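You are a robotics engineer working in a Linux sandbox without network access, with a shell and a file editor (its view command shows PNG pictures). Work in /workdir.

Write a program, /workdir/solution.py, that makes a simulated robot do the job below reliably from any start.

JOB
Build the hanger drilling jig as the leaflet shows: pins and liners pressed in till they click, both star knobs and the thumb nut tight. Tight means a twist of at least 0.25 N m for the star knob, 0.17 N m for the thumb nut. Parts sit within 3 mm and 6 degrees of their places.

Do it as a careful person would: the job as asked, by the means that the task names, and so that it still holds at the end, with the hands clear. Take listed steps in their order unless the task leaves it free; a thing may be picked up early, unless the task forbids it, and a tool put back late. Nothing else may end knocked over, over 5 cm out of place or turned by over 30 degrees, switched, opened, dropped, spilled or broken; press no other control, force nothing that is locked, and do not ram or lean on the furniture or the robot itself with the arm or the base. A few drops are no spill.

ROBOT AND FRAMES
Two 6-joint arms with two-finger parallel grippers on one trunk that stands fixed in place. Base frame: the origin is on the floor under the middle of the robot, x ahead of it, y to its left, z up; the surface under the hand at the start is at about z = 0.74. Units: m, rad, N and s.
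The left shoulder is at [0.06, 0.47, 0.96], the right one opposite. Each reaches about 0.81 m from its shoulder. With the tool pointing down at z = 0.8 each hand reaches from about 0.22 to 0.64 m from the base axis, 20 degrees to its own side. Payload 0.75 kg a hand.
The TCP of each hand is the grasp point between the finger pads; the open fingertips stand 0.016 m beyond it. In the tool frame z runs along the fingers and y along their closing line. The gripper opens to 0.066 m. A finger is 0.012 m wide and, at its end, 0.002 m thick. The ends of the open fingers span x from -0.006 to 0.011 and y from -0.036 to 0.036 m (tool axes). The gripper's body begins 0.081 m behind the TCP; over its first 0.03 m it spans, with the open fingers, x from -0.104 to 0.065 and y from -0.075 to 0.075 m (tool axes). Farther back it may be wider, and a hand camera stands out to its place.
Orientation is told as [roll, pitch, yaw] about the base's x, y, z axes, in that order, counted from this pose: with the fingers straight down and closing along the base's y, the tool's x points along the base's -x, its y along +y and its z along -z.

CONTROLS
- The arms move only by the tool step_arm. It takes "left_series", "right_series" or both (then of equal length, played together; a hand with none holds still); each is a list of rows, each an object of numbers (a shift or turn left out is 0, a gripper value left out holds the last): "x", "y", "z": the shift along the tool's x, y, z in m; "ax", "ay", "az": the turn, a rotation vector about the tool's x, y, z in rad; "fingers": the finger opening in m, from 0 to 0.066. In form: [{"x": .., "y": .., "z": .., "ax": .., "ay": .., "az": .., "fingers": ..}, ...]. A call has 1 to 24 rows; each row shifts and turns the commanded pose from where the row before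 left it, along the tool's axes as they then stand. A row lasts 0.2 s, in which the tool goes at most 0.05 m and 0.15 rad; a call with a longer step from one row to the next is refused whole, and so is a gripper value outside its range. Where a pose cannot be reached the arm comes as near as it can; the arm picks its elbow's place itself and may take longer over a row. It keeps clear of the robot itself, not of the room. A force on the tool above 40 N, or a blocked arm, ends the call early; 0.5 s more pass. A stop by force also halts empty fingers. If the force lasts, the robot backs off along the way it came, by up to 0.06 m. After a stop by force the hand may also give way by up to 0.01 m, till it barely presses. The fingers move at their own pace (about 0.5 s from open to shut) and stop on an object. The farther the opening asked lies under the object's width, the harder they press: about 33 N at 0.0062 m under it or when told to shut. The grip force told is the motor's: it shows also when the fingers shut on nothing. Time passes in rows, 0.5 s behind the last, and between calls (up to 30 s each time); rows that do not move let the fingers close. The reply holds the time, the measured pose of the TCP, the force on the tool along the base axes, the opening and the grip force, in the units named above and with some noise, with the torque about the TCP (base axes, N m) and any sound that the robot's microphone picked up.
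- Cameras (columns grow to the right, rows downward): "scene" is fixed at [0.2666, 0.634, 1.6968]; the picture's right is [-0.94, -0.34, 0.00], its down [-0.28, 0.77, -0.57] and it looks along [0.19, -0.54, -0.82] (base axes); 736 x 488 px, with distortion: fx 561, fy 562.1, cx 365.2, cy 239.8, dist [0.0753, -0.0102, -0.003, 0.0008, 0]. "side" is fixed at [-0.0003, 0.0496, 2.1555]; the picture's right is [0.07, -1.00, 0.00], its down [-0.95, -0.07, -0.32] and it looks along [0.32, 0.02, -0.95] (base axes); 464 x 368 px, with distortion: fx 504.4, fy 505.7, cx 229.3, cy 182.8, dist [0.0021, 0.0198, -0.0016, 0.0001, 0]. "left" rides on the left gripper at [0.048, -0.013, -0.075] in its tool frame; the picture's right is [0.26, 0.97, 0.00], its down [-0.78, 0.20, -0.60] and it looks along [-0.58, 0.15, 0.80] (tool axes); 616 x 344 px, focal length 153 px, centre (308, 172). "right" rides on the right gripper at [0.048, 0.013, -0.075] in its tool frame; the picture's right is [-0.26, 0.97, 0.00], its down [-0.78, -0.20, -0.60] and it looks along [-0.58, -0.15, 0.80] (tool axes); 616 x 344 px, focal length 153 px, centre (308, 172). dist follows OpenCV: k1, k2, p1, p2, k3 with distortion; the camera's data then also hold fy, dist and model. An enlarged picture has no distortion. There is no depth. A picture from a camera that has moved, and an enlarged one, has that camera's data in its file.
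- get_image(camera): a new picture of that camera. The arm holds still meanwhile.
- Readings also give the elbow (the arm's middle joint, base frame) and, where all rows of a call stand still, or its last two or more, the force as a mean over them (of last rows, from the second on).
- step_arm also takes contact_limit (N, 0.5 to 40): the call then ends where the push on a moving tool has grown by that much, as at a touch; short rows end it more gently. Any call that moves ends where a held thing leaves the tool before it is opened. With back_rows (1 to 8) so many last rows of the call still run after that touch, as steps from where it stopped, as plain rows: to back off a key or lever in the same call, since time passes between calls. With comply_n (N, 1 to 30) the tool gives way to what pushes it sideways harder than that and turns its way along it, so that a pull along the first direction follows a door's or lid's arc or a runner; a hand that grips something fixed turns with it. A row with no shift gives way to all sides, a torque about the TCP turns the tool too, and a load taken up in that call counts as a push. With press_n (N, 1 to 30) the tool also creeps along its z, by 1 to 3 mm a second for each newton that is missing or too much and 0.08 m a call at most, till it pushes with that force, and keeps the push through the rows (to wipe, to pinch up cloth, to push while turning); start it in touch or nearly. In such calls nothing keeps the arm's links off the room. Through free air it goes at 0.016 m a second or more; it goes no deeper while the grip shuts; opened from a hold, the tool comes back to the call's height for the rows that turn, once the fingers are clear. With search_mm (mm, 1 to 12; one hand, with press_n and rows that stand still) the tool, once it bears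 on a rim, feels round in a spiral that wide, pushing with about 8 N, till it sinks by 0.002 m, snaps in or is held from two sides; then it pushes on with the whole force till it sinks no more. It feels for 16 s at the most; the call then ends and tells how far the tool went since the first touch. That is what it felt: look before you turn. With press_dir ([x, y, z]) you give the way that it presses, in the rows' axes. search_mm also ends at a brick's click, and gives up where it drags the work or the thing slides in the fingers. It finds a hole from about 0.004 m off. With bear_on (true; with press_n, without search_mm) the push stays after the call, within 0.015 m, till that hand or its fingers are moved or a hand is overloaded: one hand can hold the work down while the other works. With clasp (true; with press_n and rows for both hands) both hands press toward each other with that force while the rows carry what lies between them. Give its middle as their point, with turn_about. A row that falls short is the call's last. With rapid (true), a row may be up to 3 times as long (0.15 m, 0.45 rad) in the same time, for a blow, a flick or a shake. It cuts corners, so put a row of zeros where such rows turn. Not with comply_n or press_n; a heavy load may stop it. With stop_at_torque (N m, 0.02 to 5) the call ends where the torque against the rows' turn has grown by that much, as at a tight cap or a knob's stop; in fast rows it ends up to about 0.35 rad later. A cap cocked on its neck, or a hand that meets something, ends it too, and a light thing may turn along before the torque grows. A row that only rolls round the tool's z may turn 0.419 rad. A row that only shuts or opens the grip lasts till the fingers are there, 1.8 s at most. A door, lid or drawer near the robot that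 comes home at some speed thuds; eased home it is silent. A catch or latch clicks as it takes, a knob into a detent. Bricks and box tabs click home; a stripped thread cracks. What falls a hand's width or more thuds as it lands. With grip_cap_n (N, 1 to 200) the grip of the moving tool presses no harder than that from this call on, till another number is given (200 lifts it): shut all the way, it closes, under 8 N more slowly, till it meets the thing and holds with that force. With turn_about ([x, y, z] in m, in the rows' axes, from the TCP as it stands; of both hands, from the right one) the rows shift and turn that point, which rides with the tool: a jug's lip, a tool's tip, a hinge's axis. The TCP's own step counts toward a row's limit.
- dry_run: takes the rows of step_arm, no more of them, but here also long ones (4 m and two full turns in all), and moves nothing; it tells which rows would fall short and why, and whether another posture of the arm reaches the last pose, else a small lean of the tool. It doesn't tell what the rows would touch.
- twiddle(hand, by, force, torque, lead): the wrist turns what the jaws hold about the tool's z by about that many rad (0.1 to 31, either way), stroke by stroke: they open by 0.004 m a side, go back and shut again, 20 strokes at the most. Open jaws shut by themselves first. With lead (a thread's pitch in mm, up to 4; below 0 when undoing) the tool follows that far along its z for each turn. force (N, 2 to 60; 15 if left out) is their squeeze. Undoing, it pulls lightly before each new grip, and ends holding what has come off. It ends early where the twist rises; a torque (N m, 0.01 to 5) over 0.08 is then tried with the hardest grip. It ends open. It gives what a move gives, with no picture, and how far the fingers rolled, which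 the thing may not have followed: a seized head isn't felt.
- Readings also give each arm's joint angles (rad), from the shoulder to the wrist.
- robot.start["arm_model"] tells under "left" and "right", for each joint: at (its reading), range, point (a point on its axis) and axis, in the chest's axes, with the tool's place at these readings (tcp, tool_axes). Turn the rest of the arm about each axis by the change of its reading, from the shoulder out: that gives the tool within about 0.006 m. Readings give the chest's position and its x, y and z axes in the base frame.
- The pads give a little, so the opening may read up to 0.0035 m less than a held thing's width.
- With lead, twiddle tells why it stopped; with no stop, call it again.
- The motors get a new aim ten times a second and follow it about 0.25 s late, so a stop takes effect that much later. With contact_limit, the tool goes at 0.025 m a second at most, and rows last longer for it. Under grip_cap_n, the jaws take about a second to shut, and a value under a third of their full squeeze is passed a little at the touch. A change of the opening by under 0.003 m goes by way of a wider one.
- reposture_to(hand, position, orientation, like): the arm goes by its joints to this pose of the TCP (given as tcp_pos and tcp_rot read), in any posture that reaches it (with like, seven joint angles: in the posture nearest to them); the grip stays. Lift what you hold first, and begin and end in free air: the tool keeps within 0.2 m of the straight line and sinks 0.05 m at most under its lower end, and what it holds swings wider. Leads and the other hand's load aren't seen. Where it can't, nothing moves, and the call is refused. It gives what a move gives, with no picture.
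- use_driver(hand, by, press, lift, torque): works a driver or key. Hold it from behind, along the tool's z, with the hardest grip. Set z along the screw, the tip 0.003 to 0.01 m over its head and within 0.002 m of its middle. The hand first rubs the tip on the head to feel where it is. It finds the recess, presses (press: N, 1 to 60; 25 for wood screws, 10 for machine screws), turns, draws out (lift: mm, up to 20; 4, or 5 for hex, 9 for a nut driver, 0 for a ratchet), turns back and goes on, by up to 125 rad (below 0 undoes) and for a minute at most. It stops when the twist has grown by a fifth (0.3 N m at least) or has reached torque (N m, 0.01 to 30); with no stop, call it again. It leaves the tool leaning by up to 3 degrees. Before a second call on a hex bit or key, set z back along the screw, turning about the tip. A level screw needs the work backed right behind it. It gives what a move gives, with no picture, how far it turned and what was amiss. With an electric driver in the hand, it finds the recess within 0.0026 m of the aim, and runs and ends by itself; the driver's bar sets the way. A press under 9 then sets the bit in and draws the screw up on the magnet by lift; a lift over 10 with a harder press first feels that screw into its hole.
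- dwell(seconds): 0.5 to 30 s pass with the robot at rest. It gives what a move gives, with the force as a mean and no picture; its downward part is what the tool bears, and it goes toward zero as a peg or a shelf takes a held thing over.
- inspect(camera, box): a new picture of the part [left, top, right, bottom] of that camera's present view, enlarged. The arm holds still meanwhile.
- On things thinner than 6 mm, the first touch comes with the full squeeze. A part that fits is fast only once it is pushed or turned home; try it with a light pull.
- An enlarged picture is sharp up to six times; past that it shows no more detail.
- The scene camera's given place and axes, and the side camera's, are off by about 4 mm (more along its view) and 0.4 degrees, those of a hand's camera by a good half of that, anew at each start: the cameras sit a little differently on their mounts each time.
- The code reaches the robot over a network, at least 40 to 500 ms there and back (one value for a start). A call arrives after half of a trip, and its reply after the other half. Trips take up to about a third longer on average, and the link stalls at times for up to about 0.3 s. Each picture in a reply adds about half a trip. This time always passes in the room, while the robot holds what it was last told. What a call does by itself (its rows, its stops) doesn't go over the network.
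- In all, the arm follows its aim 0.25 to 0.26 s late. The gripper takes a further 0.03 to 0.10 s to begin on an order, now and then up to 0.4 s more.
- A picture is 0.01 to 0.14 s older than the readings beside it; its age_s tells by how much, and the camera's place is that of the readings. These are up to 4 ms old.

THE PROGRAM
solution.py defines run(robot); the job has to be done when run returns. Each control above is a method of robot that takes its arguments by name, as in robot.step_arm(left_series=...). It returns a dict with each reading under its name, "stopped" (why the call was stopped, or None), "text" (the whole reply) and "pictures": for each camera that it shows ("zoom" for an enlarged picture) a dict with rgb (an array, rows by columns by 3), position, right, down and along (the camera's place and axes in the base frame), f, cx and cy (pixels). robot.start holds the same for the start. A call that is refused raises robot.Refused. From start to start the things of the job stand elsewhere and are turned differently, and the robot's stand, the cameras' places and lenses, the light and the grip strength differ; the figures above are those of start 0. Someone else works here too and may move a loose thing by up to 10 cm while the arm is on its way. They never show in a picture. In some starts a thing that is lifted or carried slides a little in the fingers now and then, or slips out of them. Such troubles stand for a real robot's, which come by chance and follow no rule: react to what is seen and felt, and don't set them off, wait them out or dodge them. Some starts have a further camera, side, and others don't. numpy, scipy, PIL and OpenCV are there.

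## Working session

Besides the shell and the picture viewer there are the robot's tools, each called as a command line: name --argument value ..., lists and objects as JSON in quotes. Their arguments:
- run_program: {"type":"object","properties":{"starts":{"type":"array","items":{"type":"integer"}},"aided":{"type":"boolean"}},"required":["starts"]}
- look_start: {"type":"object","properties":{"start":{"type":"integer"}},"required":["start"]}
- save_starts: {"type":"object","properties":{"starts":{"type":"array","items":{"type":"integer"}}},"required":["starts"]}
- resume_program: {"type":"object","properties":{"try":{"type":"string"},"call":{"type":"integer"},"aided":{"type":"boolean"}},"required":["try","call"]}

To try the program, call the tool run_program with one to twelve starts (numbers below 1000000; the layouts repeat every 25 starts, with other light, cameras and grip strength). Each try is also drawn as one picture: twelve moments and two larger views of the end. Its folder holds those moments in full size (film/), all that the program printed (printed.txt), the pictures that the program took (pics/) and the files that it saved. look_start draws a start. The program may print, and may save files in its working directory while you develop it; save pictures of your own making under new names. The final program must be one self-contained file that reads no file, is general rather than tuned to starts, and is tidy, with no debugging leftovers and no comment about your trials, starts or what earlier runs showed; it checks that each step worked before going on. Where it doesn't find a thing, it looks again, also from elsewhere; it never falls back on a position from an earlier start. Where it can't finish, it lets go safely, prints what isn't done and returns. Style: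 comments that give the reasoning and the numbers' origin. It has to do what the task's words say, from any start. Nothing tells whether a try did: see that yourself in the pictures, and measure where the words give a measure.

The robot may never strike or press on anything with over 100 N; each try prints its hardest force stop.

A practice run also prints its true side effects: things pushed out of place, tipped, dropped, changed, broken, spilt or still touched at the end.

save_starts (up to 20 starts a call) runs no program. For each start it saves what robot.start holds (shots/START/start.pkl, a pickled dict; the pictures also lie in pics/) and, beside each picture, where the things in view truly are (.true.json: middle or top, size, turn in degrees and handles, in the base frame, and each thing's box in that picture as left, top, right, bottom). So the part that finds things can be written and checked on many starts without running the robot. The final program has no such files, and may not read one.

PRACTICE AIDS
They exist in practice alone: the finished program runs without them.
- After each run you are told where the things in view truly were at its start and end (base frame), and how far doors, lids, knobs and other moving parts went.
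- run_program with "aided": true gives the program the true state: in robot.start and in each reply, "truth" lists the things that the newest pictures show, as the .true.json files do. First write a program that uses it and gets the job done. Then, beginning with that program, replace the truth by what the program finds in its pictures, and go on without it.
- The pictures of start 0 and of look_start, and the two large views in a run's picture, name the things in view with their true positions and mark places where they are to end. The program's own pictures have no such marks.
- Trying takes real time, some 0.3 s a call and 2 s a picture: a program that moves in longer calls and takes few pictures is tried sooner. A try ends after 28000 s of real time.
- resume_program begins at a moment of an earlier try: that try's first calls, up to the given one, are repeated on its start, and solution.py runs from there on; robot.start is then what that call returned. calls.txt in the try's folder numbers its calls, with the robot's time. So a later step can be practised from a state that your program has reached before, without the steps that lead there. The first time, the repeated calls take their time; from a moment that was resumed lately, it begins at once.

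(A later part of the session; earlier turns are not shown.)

```bash
cd /workdir && cat src/d_vision.py src/e_arm.py
```

```text
# ---------------------------------------------------------------- fitting outlines to pictures

class View:
    """A picture without distortion, its camera's pose and the things that block its sight."""

    def __init__(self, picture):
        self.rgb, self.f = picture['rgb'], picture['f']
        self.centre = np.array([picture['cx'], picture['cy']]) - 0.5
        self.size = np.array(self.rgb.shape[1::-1])
        u, _, v = np.linalg.svd(np.transpose([picture[k] for k in ('right', 'down', 'along')]))
        self.T = pose(picture['position'], u @ v)
        self.blockers = []  # (shape, pose in the camera's frame)
        # In logarithms, an edge has the same strength in any light.
        self.log = cv2.GaussianBlur(np.log(self.rgb.astype(np.float32) + 25), (0, 0), 0.8)
        self.maps = {}

    def pixel(self, points):
        c = (points - self.T[:3, 3]) @ self.T[:3, :3]
        return self.f * c[..., :2] / np.maximum(c[..., 2:], 1e-3) + self.centre

    def sees(self, points, others=()):
        uv = self.pixel(points)
        seen = ((uv > 2) & (uv < self.size - 3)).all(-1)
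        front = Group([(shape, self.T @ T) for shape, T in self.blockers] + list(others))
        seen[seen] = ~front.hides(points[seen], self.T[:3, 3])
        return seen

    def outline(self, shape, T, others=()):
        """The shape's visible edge points, with their pixels and the normals there."""
        points, along = shape.edges(apply(inv(T), self.T[:3, 3]))
        points, along = apply(T, points), along @ T[:3, :3].T
        seen = self.sees(points, [(shape, T), *others])
        points, along = points[seen], along[seen]
        uv = self.pixel(points)
        t = self.pixel(points + 1e-4 * along / norm(along, axis=1, keepdims=True)) - uv
        return points, uv, t[:, ::-1] * [-1, 1] / (norm(t, axis=1, keepdims=True) + 1e-9)

    def slopes(self, points, normals, origin):
        """How far each edge point's pixel moves along its normal as the thing is nudged."""
        c = (points - self.T[:3, 3]) @ self.T[:3, :3]
        d = np.c_[normals, -(normals * c[:, :2]).sum(1) / c[:, 2]] * self.f / c[:, 2:] @ self.T[:3, :3].T
        return np.c_[d, np.cross(points - origin, d)]

    def edges_across(self, uv, normals, reach):
        """The strength (0 to 1) and offset of the edges met along each normal."""
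        steps = np.arange(-reach - 2, reach + 3)
        line = 0
        for aside in (-1.5, 0, 1.5):
            at = (uv + aside * normals[:, ::-1] * [1, -1])[:, None] + steps[:, None] * normals[:, None]
            line = line + cv2.remap(self.log, at.astype(np.float32), None, cv2.INTER_LINEAR,
                                    borderMode=cv2.BORDER_REPLICATE) / 3
        change = (line[:, 2:] - line[:, :-2]) / 2
        grey = change.mean(-1)
        # Changes of colour count double: shadows make none.
        g = np.sqrt(grey ** 2 + 4 * ((change - grey[..., None]) ** 2).sum(-1))
        a, b, c = g[:, :-2], g[:, 1:-1], g[:, 2:]
        peak = (b > a) & (b >= c)
        offset = steps[2:-2] + np.where(peak, (a - c) / (2 * (a - 2 * b + c) - 1e-9), 0)
        return peak * b ** 2 / (b ** 2 + FAINT ** 2), offset

    def edge_maps(self, cell):
        """Edge strength in eight directions, pooled over cells of that many pixels."""
        if cell not in self.maps:
            mix = np.float32([[1 / 3, 1 / 3, 1 / 3], [1.41, -1.41, 0], [0.82, 0.82, -1.63]])
            gx, gy = (cv2.Sobel(self.log, -1, *order, scale=1 / 8) @ mix.T for order in ((1, 0), (0, 1)))
            u, v = (gx * gx - gy * gy).sum(-1), 2 * (gx * gy).sum(-1)
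            strength, double_angle = np.hypot(u, v), np.arctan2(v, u)
            strength /= strength + FAINT ** 2
            maps = []
            for k in range(8):
                e = cv2.blur(strength * np.maximum(np.cos(double_angle - k * np.pi / 4), 0) ** 2, (2, 2))
                e = cv2.dilate(e, np.ones((cell | 1, cell | 1), np.uint8))[cell // 2::cell, cell // 2::cell]
                maps.append(np.pad(cv2.GaussianBlur(e, (0, 0), 0.6), 1))
            self.maps[cell] = np.array(maps)
        return self.maps[cell]

    def agreement(self, uv, normals, cell):
        """The pooled edge strength at these pixels; nothing outside the picture."""
        maps = self.edge_maps(cell)
        u, v = np.moveaxis(np.clip(uv / cell + 1, 0, np.array(maps.shape[:0:-1]) - 1).astype(int), -1, 0)
        return maps[np.rint(np.arctan2(normals[:, 1], normals[:, 0]) / np.pi * 8).astype(int) % 8, v, u]


FAINT = 0.025  # an edge of this slope, in log brightness a pixel, counts half: about twice the grain


class Fit:
    """Draws a shape's outline onto the edges in the views, starting at T.

    sigma tells how far it may lie from prior (or T), along the given axes. score is the share of
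    the outline that ends on an edge, and weight the inverse covariance of the pose.
    """

    def __init__(self, views, shape, T, sigma, others=(), reaches=(12, 6, 4), prior=None, axes=np.eye(3)):
        prior = T if prior is None else prior
        frame = np.kron(np.eye(2), axes)
        belief = frame @ np.diag(sigma ** -2) @ frame.T
        self.T, self.score, self.weight, self.count = T, 0, belief, 0
        for reach in reaches:
            seen = [(view, *view.outline(shape, self.T, others)) for view in views]
            seen = [(view.slopes(points, normals, self.T[:3, 3]), *view.edges_across(uv, normals, reach))
                    for view, points, uv, normals in seen if len(points) >= 12]
            if not seen:
                return
            slopes, strength, offset = map(np.vstack, zip(*seen))
            step, strayed = np.zeros(6), gap(self.T, prior)
            # Each point is drawn to all edges near it at first, and in the end only to the nearest.
            for blur in np.geomspace(reach / 2, max(reach / 10, 0.8), 8):
                miss = offset - (slopes @ step)[:, None]
                pull = strength * np.exp(-miss ** 2 / (2 * blur ** 2))
                total = pull.sum(1)
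                # Neighbouring points share their errors, so four count as one.
                weighted = slopes.T * (total / (total + 0.3) / blur ** 2 / 4)
                self.weight = weighted @ slopes + belief
                force = weighted @ ((pull * miss).sum(1) / (total + 1e-9)) - belief @ (step + strayed)
                step = step + np.linalg.solve(self.weight, force)
            self.T = nudge(self.T, step)
        miss = offset - (slopes @ step)[:, None]
        self.score, self.count = (strength * np.exp(-miss ** 2 / (2 * 1.2 ** 2))).max(1).mean(), len(miss)


def sweep(views, shape, T, shifts, coarse, others=()):
    """How well the outline agrees with the edges for each shift of T, to within coarse metres."""
    total, count = np.zeros(len(shifts)), 0
    for view in views:
        points, _, normals = view.outline(shape, T, others)
        if len(points) >= 12:
            cell = int(np.clip(coarse * view.f / norm(points.mean(0) - view.T[:3, 3]), 2, 8))
            every = len(points) // 150 + 1
            points, normals = points[::every], normals[::every]
            total += view.agreement(view.pixel(points + shifts[:, None]), normals, cell).sum(1)
            count += len(points)
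    return total / max(count, 1)


def peaks(scores, shifts, apart, most):
    """The indices of the best scores whose shifts lie apart."""
    scores, found = scores.copy(), []
    while len(found) < most and scores.max() > 0:
        found.append(scores.argmax())
        scores[norm(shifts - shifts[found[-1]], axis=1) < apart] = 0
    return found


def level_shifts(reach, step):
    steps = np.arange(-reach, reach + step / 2, step)
    return grid(steps, steps, [0]).reshape(-1, 3)


def locate(views, shape, guesses, sigma, reach, step, others=(), most=3, axes=np.eye(3)):
    """The best fit among those that start within reach of a guessed pose, along the first two axes."""
    shifts, starts = level_shifts(reach, step) @ axes.T, []
    for T in guesses:
        scores = sweep(views, shape, T, shifts, step, others)
        starts += [(scores[k], shift(*shifts[k]) @ T) for k in peaks(scores, shifts, 2.5 * step, most)]
    starts = [start for _, start in sorted(starts, key=lambda s: -s[0])[:most]] or guesses[:1]
    wide = int(np.clip(2 * step * views[0].f / norm(starts[0][:3, 3] - views[0].T[:3, 3]), 6, 24))
    return max((Fit(views, shape, start, sigma, others, (wide, wide // 2 + 2, 4), axes=axes) for start in starts),
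               key=lambda fit: fit.score)


# ---------------------------------------------------------------- the arms

# Link lengths and joint limits from robot.start['arm_model']; its third joint is a dummy.
ELBOW, FOREARM, HAND = (0.05955, 0, 0.3), 0.3, 0.1997
UPPER_ARM, STRAIGHT = norm(ELBOW), np.arctan2(ELBOW[0], ELBOW[2])
LIMITS = np.array([[-3.05, -1.81, STRAIGHT, -3.05, -1.83, -3.05], [3.05, 1.22, 3.10, 3.05, 2.19, 3.05]])
STIFFNESS = np.array([43, 265, 227, 10, 37, 10])  # N m a radian, from the forces read in test pushes
FULL_OPENING = 0.066
PAD = np.array([5, 0, 10]) * MM  # the middle of the patch with which a finger holds


def shoulder(side):
    return shift(0.06, 0.47 * side, 0.96)


def forward(side, q):
    """The tool's pose at joint angles q; side is 1 for the left arm and -1 for the right."""
    q = np.moveaxis(q, -1, 0)
    return (shoulder(side) @ turn(Z, -side * q[0]) @ turn(Y, q[1]) @ shift(*ELBOW)
            @ turn(Y, q[2] - np.pi / 2) @ shift(FOREARM) @ turn(X, -side * q[3]) @ turn(Y, q[4])
            @ turn(X, -side * q[5]) @ shift(HAND) @ turn(Y, np.pi / 2))


def backward(side, T, like=np.zeros(6)):
    """Joint angles for T, with the forearm's roll nearest to like. Beyond reach the elbow is straight."""
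    x, y, z = np.moveaxis(T[..., :3, 3] - HAND * T[..., :3, 2] - shoulder(side)[:3, 3], -1, 0)
    bend = np.arccos(np.clip((x * x + y * y + z * z - UPPER_ARM ** 2 - FOREARM ** 2) / (2 * UPPER_ARM * FOREARM), -1, 1))
    swing = np.arctan2(y, x)
    raised = np.arctan2(np.hypot(x, y), z) - np.arctan2(FOREARM * np.sin(bend), UPPER_ARM + FOREARM * np.cos(bend))
    M = turn(Y, np.pi / 2 - raised - bend) @ turn(Z, -swing) @ T @ turn(Y, -np.pi / 2)
    roll, pitch = -side * np.arctan2(M[..., 1, 0], -M[..., 2, 0]), np.arccos(M[..., 0, 0].clip(-1, 1))
    twist = -side * np.arctan2(M[..., 0, 1], M[..., 0, 2])
    flip = np.abs(wrap(roll - like[..., 3])) > np.pi / 2
    return np.stack([-side * swing, raised - STRAIGHT, bend + STRAIGHT, wrap(roll + np.pi * flip),
                     np.where(flip, -pitch, pitch), wrap(twist + np.pi * flip)], -1)


def lever(q):
    """How far out from the shoulder the wrist is."""
    return UPPER_ARM * np.sin(q[..., 1] + STRAIGHT) + FOREARM * np.sin(q[..., 1] + q[..., 2])


class Mishap(Exception):
    """A step has not gone as planned, and is to be tried anew."""


class Arm:
    # What the readings leave out, and about how large it is: each joint's zero (6), the shoulder's
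    # pose relative to the jig (6), the camera's seat on the hand (6) and the links' bending (3).
    DOUBT = np.r_[[0.05] * 6, spread(8, 8, 4, 0.3, 0.3, 1), spread(2.5, 2.5, 2.5, 0.25, 0.25, 0.25), [0.01] * 3]

    def __init__(self, robot, name):
        self.robot, self.name, self.side = robot, name, 1 if name == 'left' else -1
        self.errors, self.sightings = np.zeros(len(self.DOUBT)), []
        self.heard, self.part, self.held = '', None, None  # held: the part's pose in the tool's frame
        self.read(robot.start)
        self.command = forward(self.side, self.q)
        self.wide = View(robot.start['pictures'][name])
        self.seat = inv(self.command) @ self.wide.T

    def read(self, reply):
        own = {key[len(self.name) + 1:]: value for key, value in reply.items() if key.startswith(self.name)}
        T = pose(own['tcp_pos'], Rotation.from_euler('xyz', own['tcp_rot']).as_matrix()) @ DOWN
        self.q = backward(self.side, T, np.delete(own['joint angles'], 2))
        self.opening, self.stopped, self.text = own['width'], reply['stopped'], reply['text']
        self.heard += ''.join(line for line in self.text.splitlines() if line.startswith('heard'))
        self.force, self.torque = np.array(own['contact_force']), np.array(own['ft_torque'])
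        self.reply = reply  #DBG
        CLOCK[0] = reply['time_s']  #DBG

    # -- the calibrated model

    def bending(self, q, errors):
        """Each joint's error: its zero, and a part that grows with the weight on it."""
        load = np.stack([lever(q) - 0.45, np.sin(q[..., 1] + q[..., 2]) - 0.8,
                         np.sin(q[..., 1] + q[..., 2] + q[..., 4]) - 0.4], -1)
        return errors[:6] + load * errors[18:] @ np.eye(6)[[1, 2, 4]]

    def stand(self, errors):
        return nudge(shoulder(self.side), errors[6:12]) @ inv(shoulder(self.side))

    def model(self, q, errors):
        return self.stand(errors) @ forward(self.side, q + self.bending(q, errors))

    def joints(self, T, like=np.zeros(6)):
        """The angles that the arm reads when the tool truly is at T."""
        q = backward(self.side, inv(self.stand(self.errors)) @ T, like)
        return q - self.bending(q - self.errors[:6], self.errors)

    def hand_at(self, q):
        return self.model(q, self.errors)

    @property
    def hand(self):
        return self.hand_at(self.q)

    @property
    def mount(self):
        return nudge(self.seat, self.errors[12:18])

    def calibrate(self, view, known, fit):
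        """Adds a sighting of a thing whose pose is known, and refits the model to all sightings."""
        # However sharp the picture, the model itself is good to 0.3 mm and 0.1 degrees only.
        doubt = inv(fit.weight) + np.diag(spread(0.3, 0.3, 0.3, 0.1, 0.1, 0.1) ** 2)
        self.sightings.append((view.q, inv(view.T) @ fit.T, known, inv(np.linalg.cholesky(doubt))))
        q, seen, true, whiten = map(np.array, zip(*self.sightings))

        def misfit(scaled):
            errors = scaled * self.DOUBT
            T = self.model(q, errors) @ nudge(self.seat, errors[12:18]) @ seen
            turned = Rotation.from_matrix((T @ inv(true))[:, :3, :3]).as_rotvec()
            return np.r_[(whiten @ np.c_[(T - true)[:, :3, 3], turned][..., None]).ravel(), scaled]

        result = least_squares(misfit, self.errors / self.DOUBT, loss='soft_l1', f_scale=3)
        self.errors = result.x * self.DOUBT
        self.misfit = misfit(result.x)[:-len(self.DOUBT)].reshape(-1, 6)  #DBG

    # -- the hand camera

    def look(self, point, radius):
        """An enlarged picture of what lies within radius of the point."""
        self.wide.T = self.hand @ self.mount
        uv = self.wide.pixel(point + radius * np.vstack([np.eye(3), -np.eye(3)]))
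        view = enlarge(self.robot, self.name, self.wide.size, uv)
        view.q = backward(self.side, view.T @ inv(self.seat), self.q)
        view.T = self.hand_at(view.q) @ self.mount
        view.blockers = [(finger_shapes(self.opening), inv(self.mount))]
        return view

    # -- moving

    def aim(self, q, heading, push=(0, 0, 0)):
        """The command that brings the joints to q, each coming along its heading, and there exerts push (N).

        Measured in free air: each joint comes to rest sag below its command, and friction stops it
        a further band short of that.
        """
        sag = np.array([0, 0.041 * lever(q), 0.011, -0.001, 0.001, 0])
        band = np.array([0.004, 0.0265 * lever(q) + 0.001, 0.010, 0.003, 0.003, 0.006])
        pads = apply(forward(self.side, q + 1e-5 * np.eye(7, 6)), PAD[None])[:, 0]
        torques = (pads[:6] - pads[6]) / 1e-5 @ np.add(push, [0, 0, self.part.kind.weight if self.part else 0])
        return q - sag + band * np.clip(heading / [0.0005, 0.001, 0.001, 0.002, 0.002, 0.004], -1, 1) + torques / STIFFNESS

    def swing(self, q, extra=0, high=False):
        """Goes by the joints to q. A long swing may overshoot, so with high it aims as if from below."""
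        aim = self.aim(q, np.where([0, high, 0, 0, 0, 0], -1, q - self.q)) + extra
        was = self.q  #DBG
        T = forward(self.side, aim)
        rpy = Rotation.from_matrix((T @ DOWN)[:3, :3]).as_euler('xyz')
        try:
            self.read(self.robot.reposture_to(hand=self.name, position=T[:3, 3].tolist(), orientation=rpy.tolist(),
                                              like=np.insert(aim, 2, 0).tolist()))
        except self.robot.Refused as refusal:
            raise Mishap(f'the {self.name} arm refused a move ({refusal})') from refusal
        self.command = None if self.stopped else T
        note('swing', arm=self.name, was=was, want=q, aim=aim, got=self.q, force=self.force, torque=self.torque)  #DBG
        tell(self)  #DBG
        self.check()

    def check(self, touch_is_fine=False):
        if self.part and (self.opening < 2.5 * MM or 'left the tool' in (self.stopped or '')):
            part, self.part = self.part, None
            part.T, part.lost = self.hand @ self.held, True
            raise Mishap(f'the {part.kind.name} slipped out')
        if self.stopped and not (touch_is_fine and 'as much as was asked' in self.stopped):
            raise Mishap(f'the {self.name} arm was stopped ({self.stopped})')

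    def rows(self, aims, opening=None, rapid=False):
        """Rows for step_arm through these commands, within its limits of 0.05 m and 0.15 rad a row."""
        if self.command is None:
            self.swing(self.q)
        rows = []
        for aim in aims:
            start, step = self.command, gap(forward(self.side, aim), self.command)
            n = int(max(norm(step[:3]) / 0.045, norm(step[3:]) / 0.145) / (3 if rapid else 1)) + 1
            for k in range(n):
                T = nudge(start, step * (k + 1) / n)
                row = dict(zip(('x', 'y', 'z', 'ax', 'ay', 'az'), gap(inv(self.command) @ T, np.eye(4)).tolist()))
                rows.append(row if opening is None else {**row, 'fingers': float(opening)})
                self.command = T
        return rows

    def play(self, rows, **options):
        for k in range(0, len(rows), 24):
            self.read(self.robot.step_arm(**{self.name + '_series': rows[k:k + 24]}, **options))
            tell(self)  #DBG
            if self.stopped or 'out of reach' in self.text:
                self.command = None
                break
        self.check('contact_limit' in options)

    def aims(self, poses, was, push=(0, 0, 0)):
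        aims = []
        for T in poses:
            q = self.joints(T, was)
            aims.append(self.aim(q, q - was, push))
            was = q
        return aims

    def line(self, T, pace):
        """The commands for going straight to T, by pace a row."""
        start, step = self.hand, gap(T, self.hand)
        n = int(max(norm(step[:3]) / pace, norm(step[3:]) / 0.12)) + 1
        return self.aims([nudge(start, step * (k + 1) / n) for k in range(n)], self.q)

    def glide(self, T, pace=12 * MM, opening=None, **options):
        self.play(self.rows(self.line(T, pace), opening), **options)

    def lower(self, T):
        """Goes slowly down to T; tells whether nothing stopped it. Friction alone reads up to 15 N."""
        self.glide(T, 5 * MM, contact_limit=22)
        return not self.stopped

    def settle(self, T, within=MM, tries=3):
        """Corrects the pose till the pads, or the held part's foot, are that near sideways; height matters less.

        Every move ends with a scatter of about 0.7 mm, so much less than a millimetre is not to be had.
        """
        q, extra, before = self.joints(T, self.q), 0, 0
        point = self.held if self.part else pose(PAD)
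        for _ in range(tries):
            off = gap(T @ point, self.hand @ point)
            if norm(off[:2]) < within and abs(off[2]) < 1.5 * within and norm(off[3:]) < 20 * within:
                break
            # A joint that stays short on the same side needs more than the usual push.
            short = q - self.q
            extra, before = np.where(short * before > 0, extra + short / 2, 0), short
            self.swing(q, extra)
        note('settle', tries=_, off=gap(T, self.hand))  #DBG

    def grip(self, opening, **options):
        self.play([{'fingers': float(opening)}], **options)

    def off(self, goal):
        """How far the held part is from the goal."""
        return gap(self.hand @ self.held, goal)

    def tool(self, goal, height=0):
        """The tool's pose that has the held part that high over the goal."""
        return shift(z=height) @ goal @ inv(self.held)


def enlarge(robot, camera, size, pixels):
    """The least enlargement, six times at most, of a camera's picture that holds these pixels."""
    low, high = pixels.min(0).clip(0, size), pixels.max(0).clip(0, size)
    span = size * max(((high - low) / size).max(), 1 / 6)
    corner = np.clip((low + high - span) / 2, 0, size - span)
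    box = np.rint(np.r_[corner, corner + span]).astype(int).tolist()
    return View(robot.inspect(camera=camera, box=box)['pictures']['zoom'])
#DBG{

CLOCK, LOG, BEGAN = [0], [], time.time()
np.set_printoptions(precision=1, suppress=True, linewidth=200)
def say(*words): print('%6.1f' % CLOCK[0], *words)
def tell(arm):
    lines = [l for l in arm.text.splitlines() if not l.startswith(('left_', 'right_', 'chest', 'time_s', 'left joints', 'right joints', 'stops so far', 'stopped in'))]
    if lines or arm.stopped: say('   >>', arm.stopped, lines)
def note(tag, **data): LOG.append(dict(tag=tag, t=CLOCK[0], **data))
def mmdeg(g): return np.r_[g[:3] / MM, g[3:] / DEG]
def pack(view):
    return dict(jpg=cv2.imencode('.jpg', view.rgb, [cv2.IMWRITE_JPEG_QUALITY, 97, cv2.IMWRITE_JPEG_SAMPLING_FACTOR, cv2.IMWRITE_JPEG_SAMPLING_FACTOR_444])[1], T=view.T, f=view.f, centre=view.centre, q=getattr(view, 'q', None),
                blockers=[([(m.planes) for m, _ in s.members] if isinstance(s, Group) else None, T) for s, T in view.blockers])
def unpack(d):
    v = View(dict(rgb=cv2.imdecode(d['jpg'], 1), f=d['f'], cx=d['centre'][0] + .5, cy=d['centre'][1] + .5, position=d['T'][:3, 3], right=d['T'][:3, 0], down=d['T'][:3, 1], along=d['T'][:3, 2]))
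    v.q = d['q']
    for planes, T in d['blockers']:
        if planes is None: continue
        members = []
        for p in planes:
            c = Convex.__new__(Convex); c.planes = p; members.append((c, np.eye(4)))
        v.blockers.append((Group(members), T))
    return v
def dump(): pickle.dump(LOG, open('log.pkl', 'wb')); say('real seconds', round(time.time() - BEGAN))
#DBG}
#DBG{
def show(arm, goal, tag=''):
    say('   ', tag, mmdeg(arm.off(goal)), 'F', arm.force, 'M', arm.torque * 10, 'w %.1f' % (arm.opening / MM))
#DBG}
```

```bash
cd /workdir && cat src/f_room.py src/g_setup.py src/h_plan.py
```

```text
# ---------------------------------------------------------------- keeping clear of things

def loft(sections, step):
    """Points on a body whose cross sections are the rectangles (x0, x1, y0, y1, z), in mm."""
    points = []
    for a, b in zip(sections, sections[1:]):
        for x0, x1, y0, y1, z in np.linspace(a, b, int(abs(a[4] - b[4]) / step) + 2):
            face = grid(np.linspace(x0, x1, int((x1 - x0) / step) + 2), np.linspace(y0, y1, int((y1 - y0) / step) + 2), [z])
            rim = np.ones(face.shape[:3], bool)
            rim[1:-1, 1:-1] = z == sections[0][4]
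            points.append(face[rim])
    return np.unique(np.vstack(points), axis=0) * MM


# The hand in the tool's frame, from the task's figures and from pictures: one fingertip, the rest
# of that finger, then the rail, the camera, the bracket opposite it and the wrist.
TIP = loft([(0, 10.5, 0, 2, 15.5), (-6, 13, 1.5, 8, 0), (-12, 18, 3, 14, -16)], 6)
FINGER = loft([(-14, 20, 3, 16, -22), (-27, 29, 6, 28, -52), (-27, 29, 6, 28, -70)], 14)
BODY = np.vstack([loft([(-25, 31, -76, 76, -78), (-25, 31, -76, 76, -110)], 17),
                  loft([(38, 65, -26, 26, -73), (38, 68, -26, 26, -90), (40, 60, -26, 26, -115)], 17),
                  loft([(-104, -98, -25, 25, -96), (-117, -50, -25, 25, -123)], 19),
                  loft([(-35, 35, -45, 45, -125), (-35, 35, -45, 45, -235)], 40)])
CORNERS = BODY[ConvexHull(BODY).vertices]


def pair(points, opening):
    return np.vstack([(points + [0, opening / 2, 0]) * [1, side, 1] for side in BOTH])


class Relief:
    """How high things stand over the table, in cells of 2 mm."""
    CORNER, CELL, SIZE = np.array([0.1, -0.75]), 2 * MM, (425, 750)

    def __init__(self, heights=None):
        self.heights = np.full(self.SIZE, TABLE, np.float32) if heights is None else heights.copy()
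        self.widened = {}

    @classmethod
    def cells(cls, points):
        index = ((points[..., :2] - cls.CORNER) / cls.CELL).astype(int)
        return index[..., 0].clip(0, cls.SIZE[0] - 1), index[..., 1].clip(0, cls.SIZE[1] - 1)

    def add(self, points):
        np.maximum.at(self.heights, self.cells(points), points[:, 2])

    def headroom(self, points, berth):
        """The least height of the points over anything within berth (mm) of them."""
        if berth not in self.widened:
            disc = cv2.getStructuringElement(cv2.MORPH_ELLIPSE, (berth // 2 * 2 + 1,) * 2)
            self.widened[berth] = cv2.dilate(self.heights, disc)
        return (points[..., 2] - self.widened[berth][self.cells(points)]).min(-1)


def bulk(arm, opening=None):
    """Points on the hand and on what it holds, in the tool's frame."""
    points = [pair(np.vstack([TIP, FINGER]), opening or arm.opening)[::2], BODY]
    if arm.part:
        points.append(apply(arm.held, arm.part.kind.skin[::len(arm.part.kind.skin) // 300 + 1]))
    return np.vstack(points)


def clear_over(T, points, relief, least):
    """T, raised by least or more, till the points are over all things near them."""
    return shift(z=np.clip(8 * MM - relief.headroom(apply(T, points), 16), least, 95 * MM)) @ T


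def travel(arm, q, relief):
    """Goes to q by the joints, with a stop or two at which the shoulder is raised if things are in the way.

    The way is kept low, so that a part that slips out does not fall far.
    """
    start, share = arm.q, np.linspace(0, 1, 41)
    T = arm.hand_at(start + share[:, None] * (q - start))
    room, height = relief.headroom(apply(T, bulk(arm)), 16), T[:, 2, 3]
    wanted = np.minimum(room[0] + 0.2 * share, room[-1] + 0.2 * (1 - share)).clip(None, 25 * MM) - 5 * MM
    # reposture_to takes another way, or none, if the tool would sink 0.05 m under its lower end.
    lift = np.maximum(wanted - room, height[[0, -1]].min() - 0.035 - height).clip(0, 0.15)
    lift = lift / norm(T[:, :2, 3] - shoulder(arm.side)[:2, 3], axis=1)
    stops, raised = (), 0
    if lift.any():
        ways = [(s,) for s in share[4:-1:4]] + [(a, b) for a in (0.02, 0.1, 0.25) for b in (0.75, 0.9, 0.98)]
        needs = [(lift[1:-1] / np.interp(share[1:-1], [0, *w, 1], [0] + [1] * len(w) + [0])).max() for w in ways]
        raised, stops = min(zip(needs, ways), key=lambda way: way[0] + 0.04 * len(way[1]))
    note('travel', arm=arm.name, start=start, q=q, stops=stops, raised=raised, room=room)  #DBG
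    for stop in [start + s * (q - start) - [0, raised, 0, 0, 0, 0] for s in stops] + [q]:
        arm.swing(stop, high=True)


# ---------------------------------------------------------------- finding the base and calibrating on it

class Stuck(Exception):
    """The job cannot go on."""


def within_reach(arm, T, span=0.575):
    """T, drawn in towards the shoulder if the wrist would be farther off than span."""
    wrist = T[:3, 3] - HAND * T[:3, 2] - shoulder(arm.side)[:3, 3]
    inward = max(0, 1 - np.sqrt(max(span ** 2 - wrist[2] ** 2, 0)) / norm(wrist[:2]))
    return shift(*-inward * wrist[:2]) @ T


def bearing(arm, point):
    x, y, _ = point - shoulder(arm.side)[:3, 3]
    return np.arctan2(y, x)


def parked(arm):
    """Out to the side and back, off the table and out of the cameras' way."""
    return backward(arm.side, shift(0.22, 0.55 * arm.side, 1.04) @ leaning(0.45 * arm.side, 0))


def find_base(robot):
    size = np.array(robot.start['pictures']['scene']['rgb'].shape[1::-1])
    whole = enlarge(robot, 'scene', size, np.array([0 * size, size]))
    guesses = [shift(0.5, 0, TABLE) @ turn(Z, yaw * DEG) for yaw in (0, -5, 5)]
    fit = locate([whole], BASE.shape, guesses, spread(20, 20, 2, 0.3, 0.3, 3), 0.35, 5 * MM)
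    say('base', mmdeg(gap(fit.T, np.eye(4))), fit.score)  #DBG
    return shift(*fit.T[:2, 3], TABLE) @ turn(Z, gap(fit.T, np.eye(4))[5])


# Each sight of the base: the yaw off the arm's bearing and the lean (degrees), and the distance (m).
# They differ widely so that every joint's error shows; the first ones keep well clear of everything.
SIGHTS = [(0, 25, 0.24), (0, 40, 0.34), (45, 35, 0.22), (70, 10, 0.17), (0, 0, 0.17), (-70, 10, 0.17),
          (-45, 35, 0.2), (0, 45, 0.17)]


def calibrate(arm, base, relief):
    middle = apply(base, np.array([0, 0, 0.02]))
    guesses = [nudge(base, spread(0, 0, z, 0, 0, yaw)) for z in range(-40, 41, 20) for yaw in range(-8, 9, 4)]
    views = []
    for yaw, lean, distance in SIGHTS:
        T = pose(middle) @ leaning(bearing(arm, middle) + yaw * DEG, lean * DEG) @ shift(z=-distance)
        travel(arm, arm.joints(within_reach(arm, T)), relief)
        view = arm.look(middle, 0.14)
        rough = len(arm.sightings) < 3
        fit = locate([view], BASE.shape, guesses if rough else [base], spread(30, 30, 30, 6, 6, 6),
                     0.08 if rough else 0.02, 5 * MM, most=6 if rough else 3)
        say('sight', arm.name, mmdeg(gap(fit.T, base)), '%.2f' % fit.score, fit.count)  #DBG
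        if fit.score > 0.5:
            arm.calibrate(view, base, Fit([view], BASE.shape, fit.T, spread(30, 30, 30, 6, 6, 6), reaches=(4,)))
        views.append(view)
    for view in views:
        view.T = arm.hand_at(view.q) @ arm.mount
    say('errors', arm.errors * 1e3, 'misfit', '%.2f' % arm.misfit.std())  #DBG
    return views


# ---------------------------------------------------------------- choosing grasps

SLACK = 10 * MM  # how much wider than a part the jaws open round it
HOVER = 45 * MM
STROKE = 72 * DEG  # a fifth of a turn brings the star knob's next lobe to the pad


@functools.cache
def grasps(kind):
    """The tool's poses in the part's frame, with the width held and what each costs."""
    found = []
    for rank, (height, width, frames) in enumerate(kind.grips):
        hand = np.vstack([pair(np.vstack([TIP, FINGER]), (width + 5) * MM), BODY])
        for frame in frames:
            G = shift(z=height * MM) @ frame @ turn(Y, np.arange(-180, 180, 5) * DEG) @ DOWN @ shift(*-PAD)
            found += [(T, width * MM, rank) for T in G[kind.shape.depth(apply(G, hand)).max(1) < -0.5 * MM]]
    return tuple(map(np.array, zip(*found)))


def beyond(value, soft, hard):
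    """A cost that begins at soft, grows to 4 at hard and is endless past it."""
    share = np.maximum((value - soft) / (hard - soft), 0)
    return np.where(share > 1, np.inf, 4 * share ** 2)


def posture_cost(arm, tools):
    """Keeps off the ends of the reach and of the joints, the robot's own body and the wrist's dead point."""
    q = arm.joints(tools)
    bend = q[..., 2] + min(arm.errors[2], 0) - STRAIGHT
    # Found with dry_run: the robot keeps its hand 0.085 m off a box that ends at x = 0.1 and z = 0.78.
    body = norm((apply(forward(arm.side, q), CORNERS)[..., [X, Z]] - [0.1, 0.78]).clip(0), axis=-1).min(-1)
    return (beyond(-body, -0.11, -0.092) + beyond(bend, 0.65, 0.25) + beyond(q[..., 2], 2.3, 2.62) + beyond(np.abs(q[..., 4]), 0.45, 0.15)
            + beyond(q[..., 4], 0, -0.6) + 2 * (q[..., 4] < 0) + beyond(q[..., 4], 1.8, 2.1) + beyond(q[..., 1], 0.95, 1.15)
            + beyond(np.abs(q[..., 5]), 1.7, 2.85))


def hand_cost(arm, tools, widths, relief, rise, turning=0):
    """What it costs to have the open hand at each pose, to come down by rise and to turn about the part."""
    lean = np.arccos(-tools[:, 2, 2].clip(-1, 1))
    cost = (lean / (30 * DEG)) ** 2 + (tools[:, 2, 1] / 0.07) ** 2
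    cost += np.maximum(posture_cost(arm, tools), posture_cost(arm, shift(z=rise) @ tools) - 1)
    for angle in (0, turning / 2, turning) if turning else (0,):
        ok = np.flatnonzero(np.isfinite(cost))
        T = tools[ok]
        if angle:
            pads = apply(T, PAD[None])[:, 0]
            T = turn(Z, -angle) @ T
            T[:, :3, 3] += pads - apply(T, PAD[None])[:, 0]
            cost[ok] += posture_cost(arm, T) / 2
        T = T.astype(np.float32)
        sideways = (T[:, None, :3, 1] * (widths[ok, None, None] + SLACK) / 2).astype(np.float32)
        for points, berths, margin in ((TIP, (2, 6, 10), 0.7 * MM), (FINGER, (8, 14), 3 * MM), (BODY, (12, 20), 4 * MM)):
            if points is BODY:
                at = apply(T, np.float32(points))
            else:
                at = np.hstack([apply(T, np.float32(points * [1, s, 1])) + s * sideways for s in BOTH])
            for berth, price in zip(berths, (np.inf, 2, 0.7)):
                cost[ok[relief.headroom(at, berth) < margin]] += price
    return cost


def grasp_costs(arms, kind, poses, relief, rise=HOVER, turning=0):
    """For each pose of the part, arm and grasp: the least cost, and the tool's pose that has it."""
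    G, widths, ranks = grasps(kind)
    costs, tools = np.full((len(poses), len(arms), len(G)), np.inf), np.zeros((len(poses), len(arms), len(G), 4, 4))
    ways = kind.twins[:, None] @ G
    # The jaws must be about level, and the fingers must point down by 15 degrees or more.
    up = np.einsum('pi,tgij->ptgj', poses[:, 2, :3], ways[..., :3, :3])
    p, t, g = np.nonzero((np.abs(up[..., 1]) < 0.14) & (up[..., 2] < -0.25))
    T = poses[p] @ ways[t, g]
    for a, arm in enumerate(arms):
        cost = hand_cost(arm, T, widths[g], relief, rise, turning) + ranks[g] * 0.7
        order = np.argsort(-cost)
        costs[p[order], a, g[order]], tools[p[order], a, g[order]] = cost[order], T[order]
    return costs, tools


def free_poses(kind, rests, relief, spots):
    """Poses in which the part could be laid down on the table at these spots."""
    poses = []
    for k in rests:
        yaws = [0] if k == 0 and not kind.ways else np.arange(0, 360 / (kind.ways if k == 0 else 1), 15)
        poses += [shift(*spot) @ turn(Z, yaw * DEG) @ kind.rests[k] for spot in spots for yaw in yaws]
    poses = np.array(poses)
    outline = apply(poses, kind.shape.points[::len(kind.shape.points) // 150 + 1])
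    outline[..., 2] = TABLE
    return poses[relief.headroom(outline, 12) > -MM]


class Move:
    """One carry: this arm takes the part at the tool's pose, and brings it to the target."""

    def __init__(self, cost, arm, tool, width, target, last):
        self.cost, self.arm, self.tool, self.width, self.target, self.last = cost, arm, tool, width, target, last


def plan(arms, part, goal, relief, spots, handicap):
    """The first move of the cheapest way to bring the part to the goal (a pose and a depth), or None.

    If no single grasp serves both ends, the part is laid down on the way, up to three times: to
    hand it to the other arm, to turn it round or to stand it up. With no goal it is just laid aside.
    """
    kind = part.kind
    first, tools = grasp_costs(arms, kind, part.T[None], relief)
    first = first + handicap
    total, targets = first + np.inf, part.T[None]
    if goal:
        last = 2 * grasp_costs(arms, kind, goal[0][None], relief, goal[1] + 8 * MM, STROKE * (kind in SCREWED))[0]
        total, targets = first + last, goal[0][None]
    if total.min() > 22 and np.isfinite(first.min() + (last.min() if goal else 0)):
        upright = np.abs(part.T[2, 2]) > 0.9 and any(twin[2, 2] * part.T[2, 2] > 0 for twin in kind.twins)
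        stops = free_poses(kind, [0] if upright else range(len(kind.rests)), relief, spots)
        stops = stops[norm(stops[:, :2, 3] - part.T[:2, 3], axis=1) > 0.04 * (not goal)]
        # Every further carry takes time and may go wrong: it counts 12.
        between = grasp_costs(arms, kind, stops, relief)[0] + 6
        rest = np.full(len(stops), np.inf) if goal else 12 * (stops[:, 2, 2] < 0.9)
        for _ in range(3 if goal else 0):
            onward = np.minimum(last[0], (between + rest[:, None, None]).min(0, initial=np.inf))
            rest = (between + onward).min((1, 2), initial=np.inf)
        total, targets = np.vstack([total, first + between + rest[:, None, None]]), np.vstack([targets, stops])
    k, a, g = np.unravel_index(total.argmin(), total.shape)
    if np.isfinite(total[k, a, g]):
        return Move(total[k, a, g], arms[a], tools[0, a, g], grasps(kind)[1][g], targets[k], k == 0)
```

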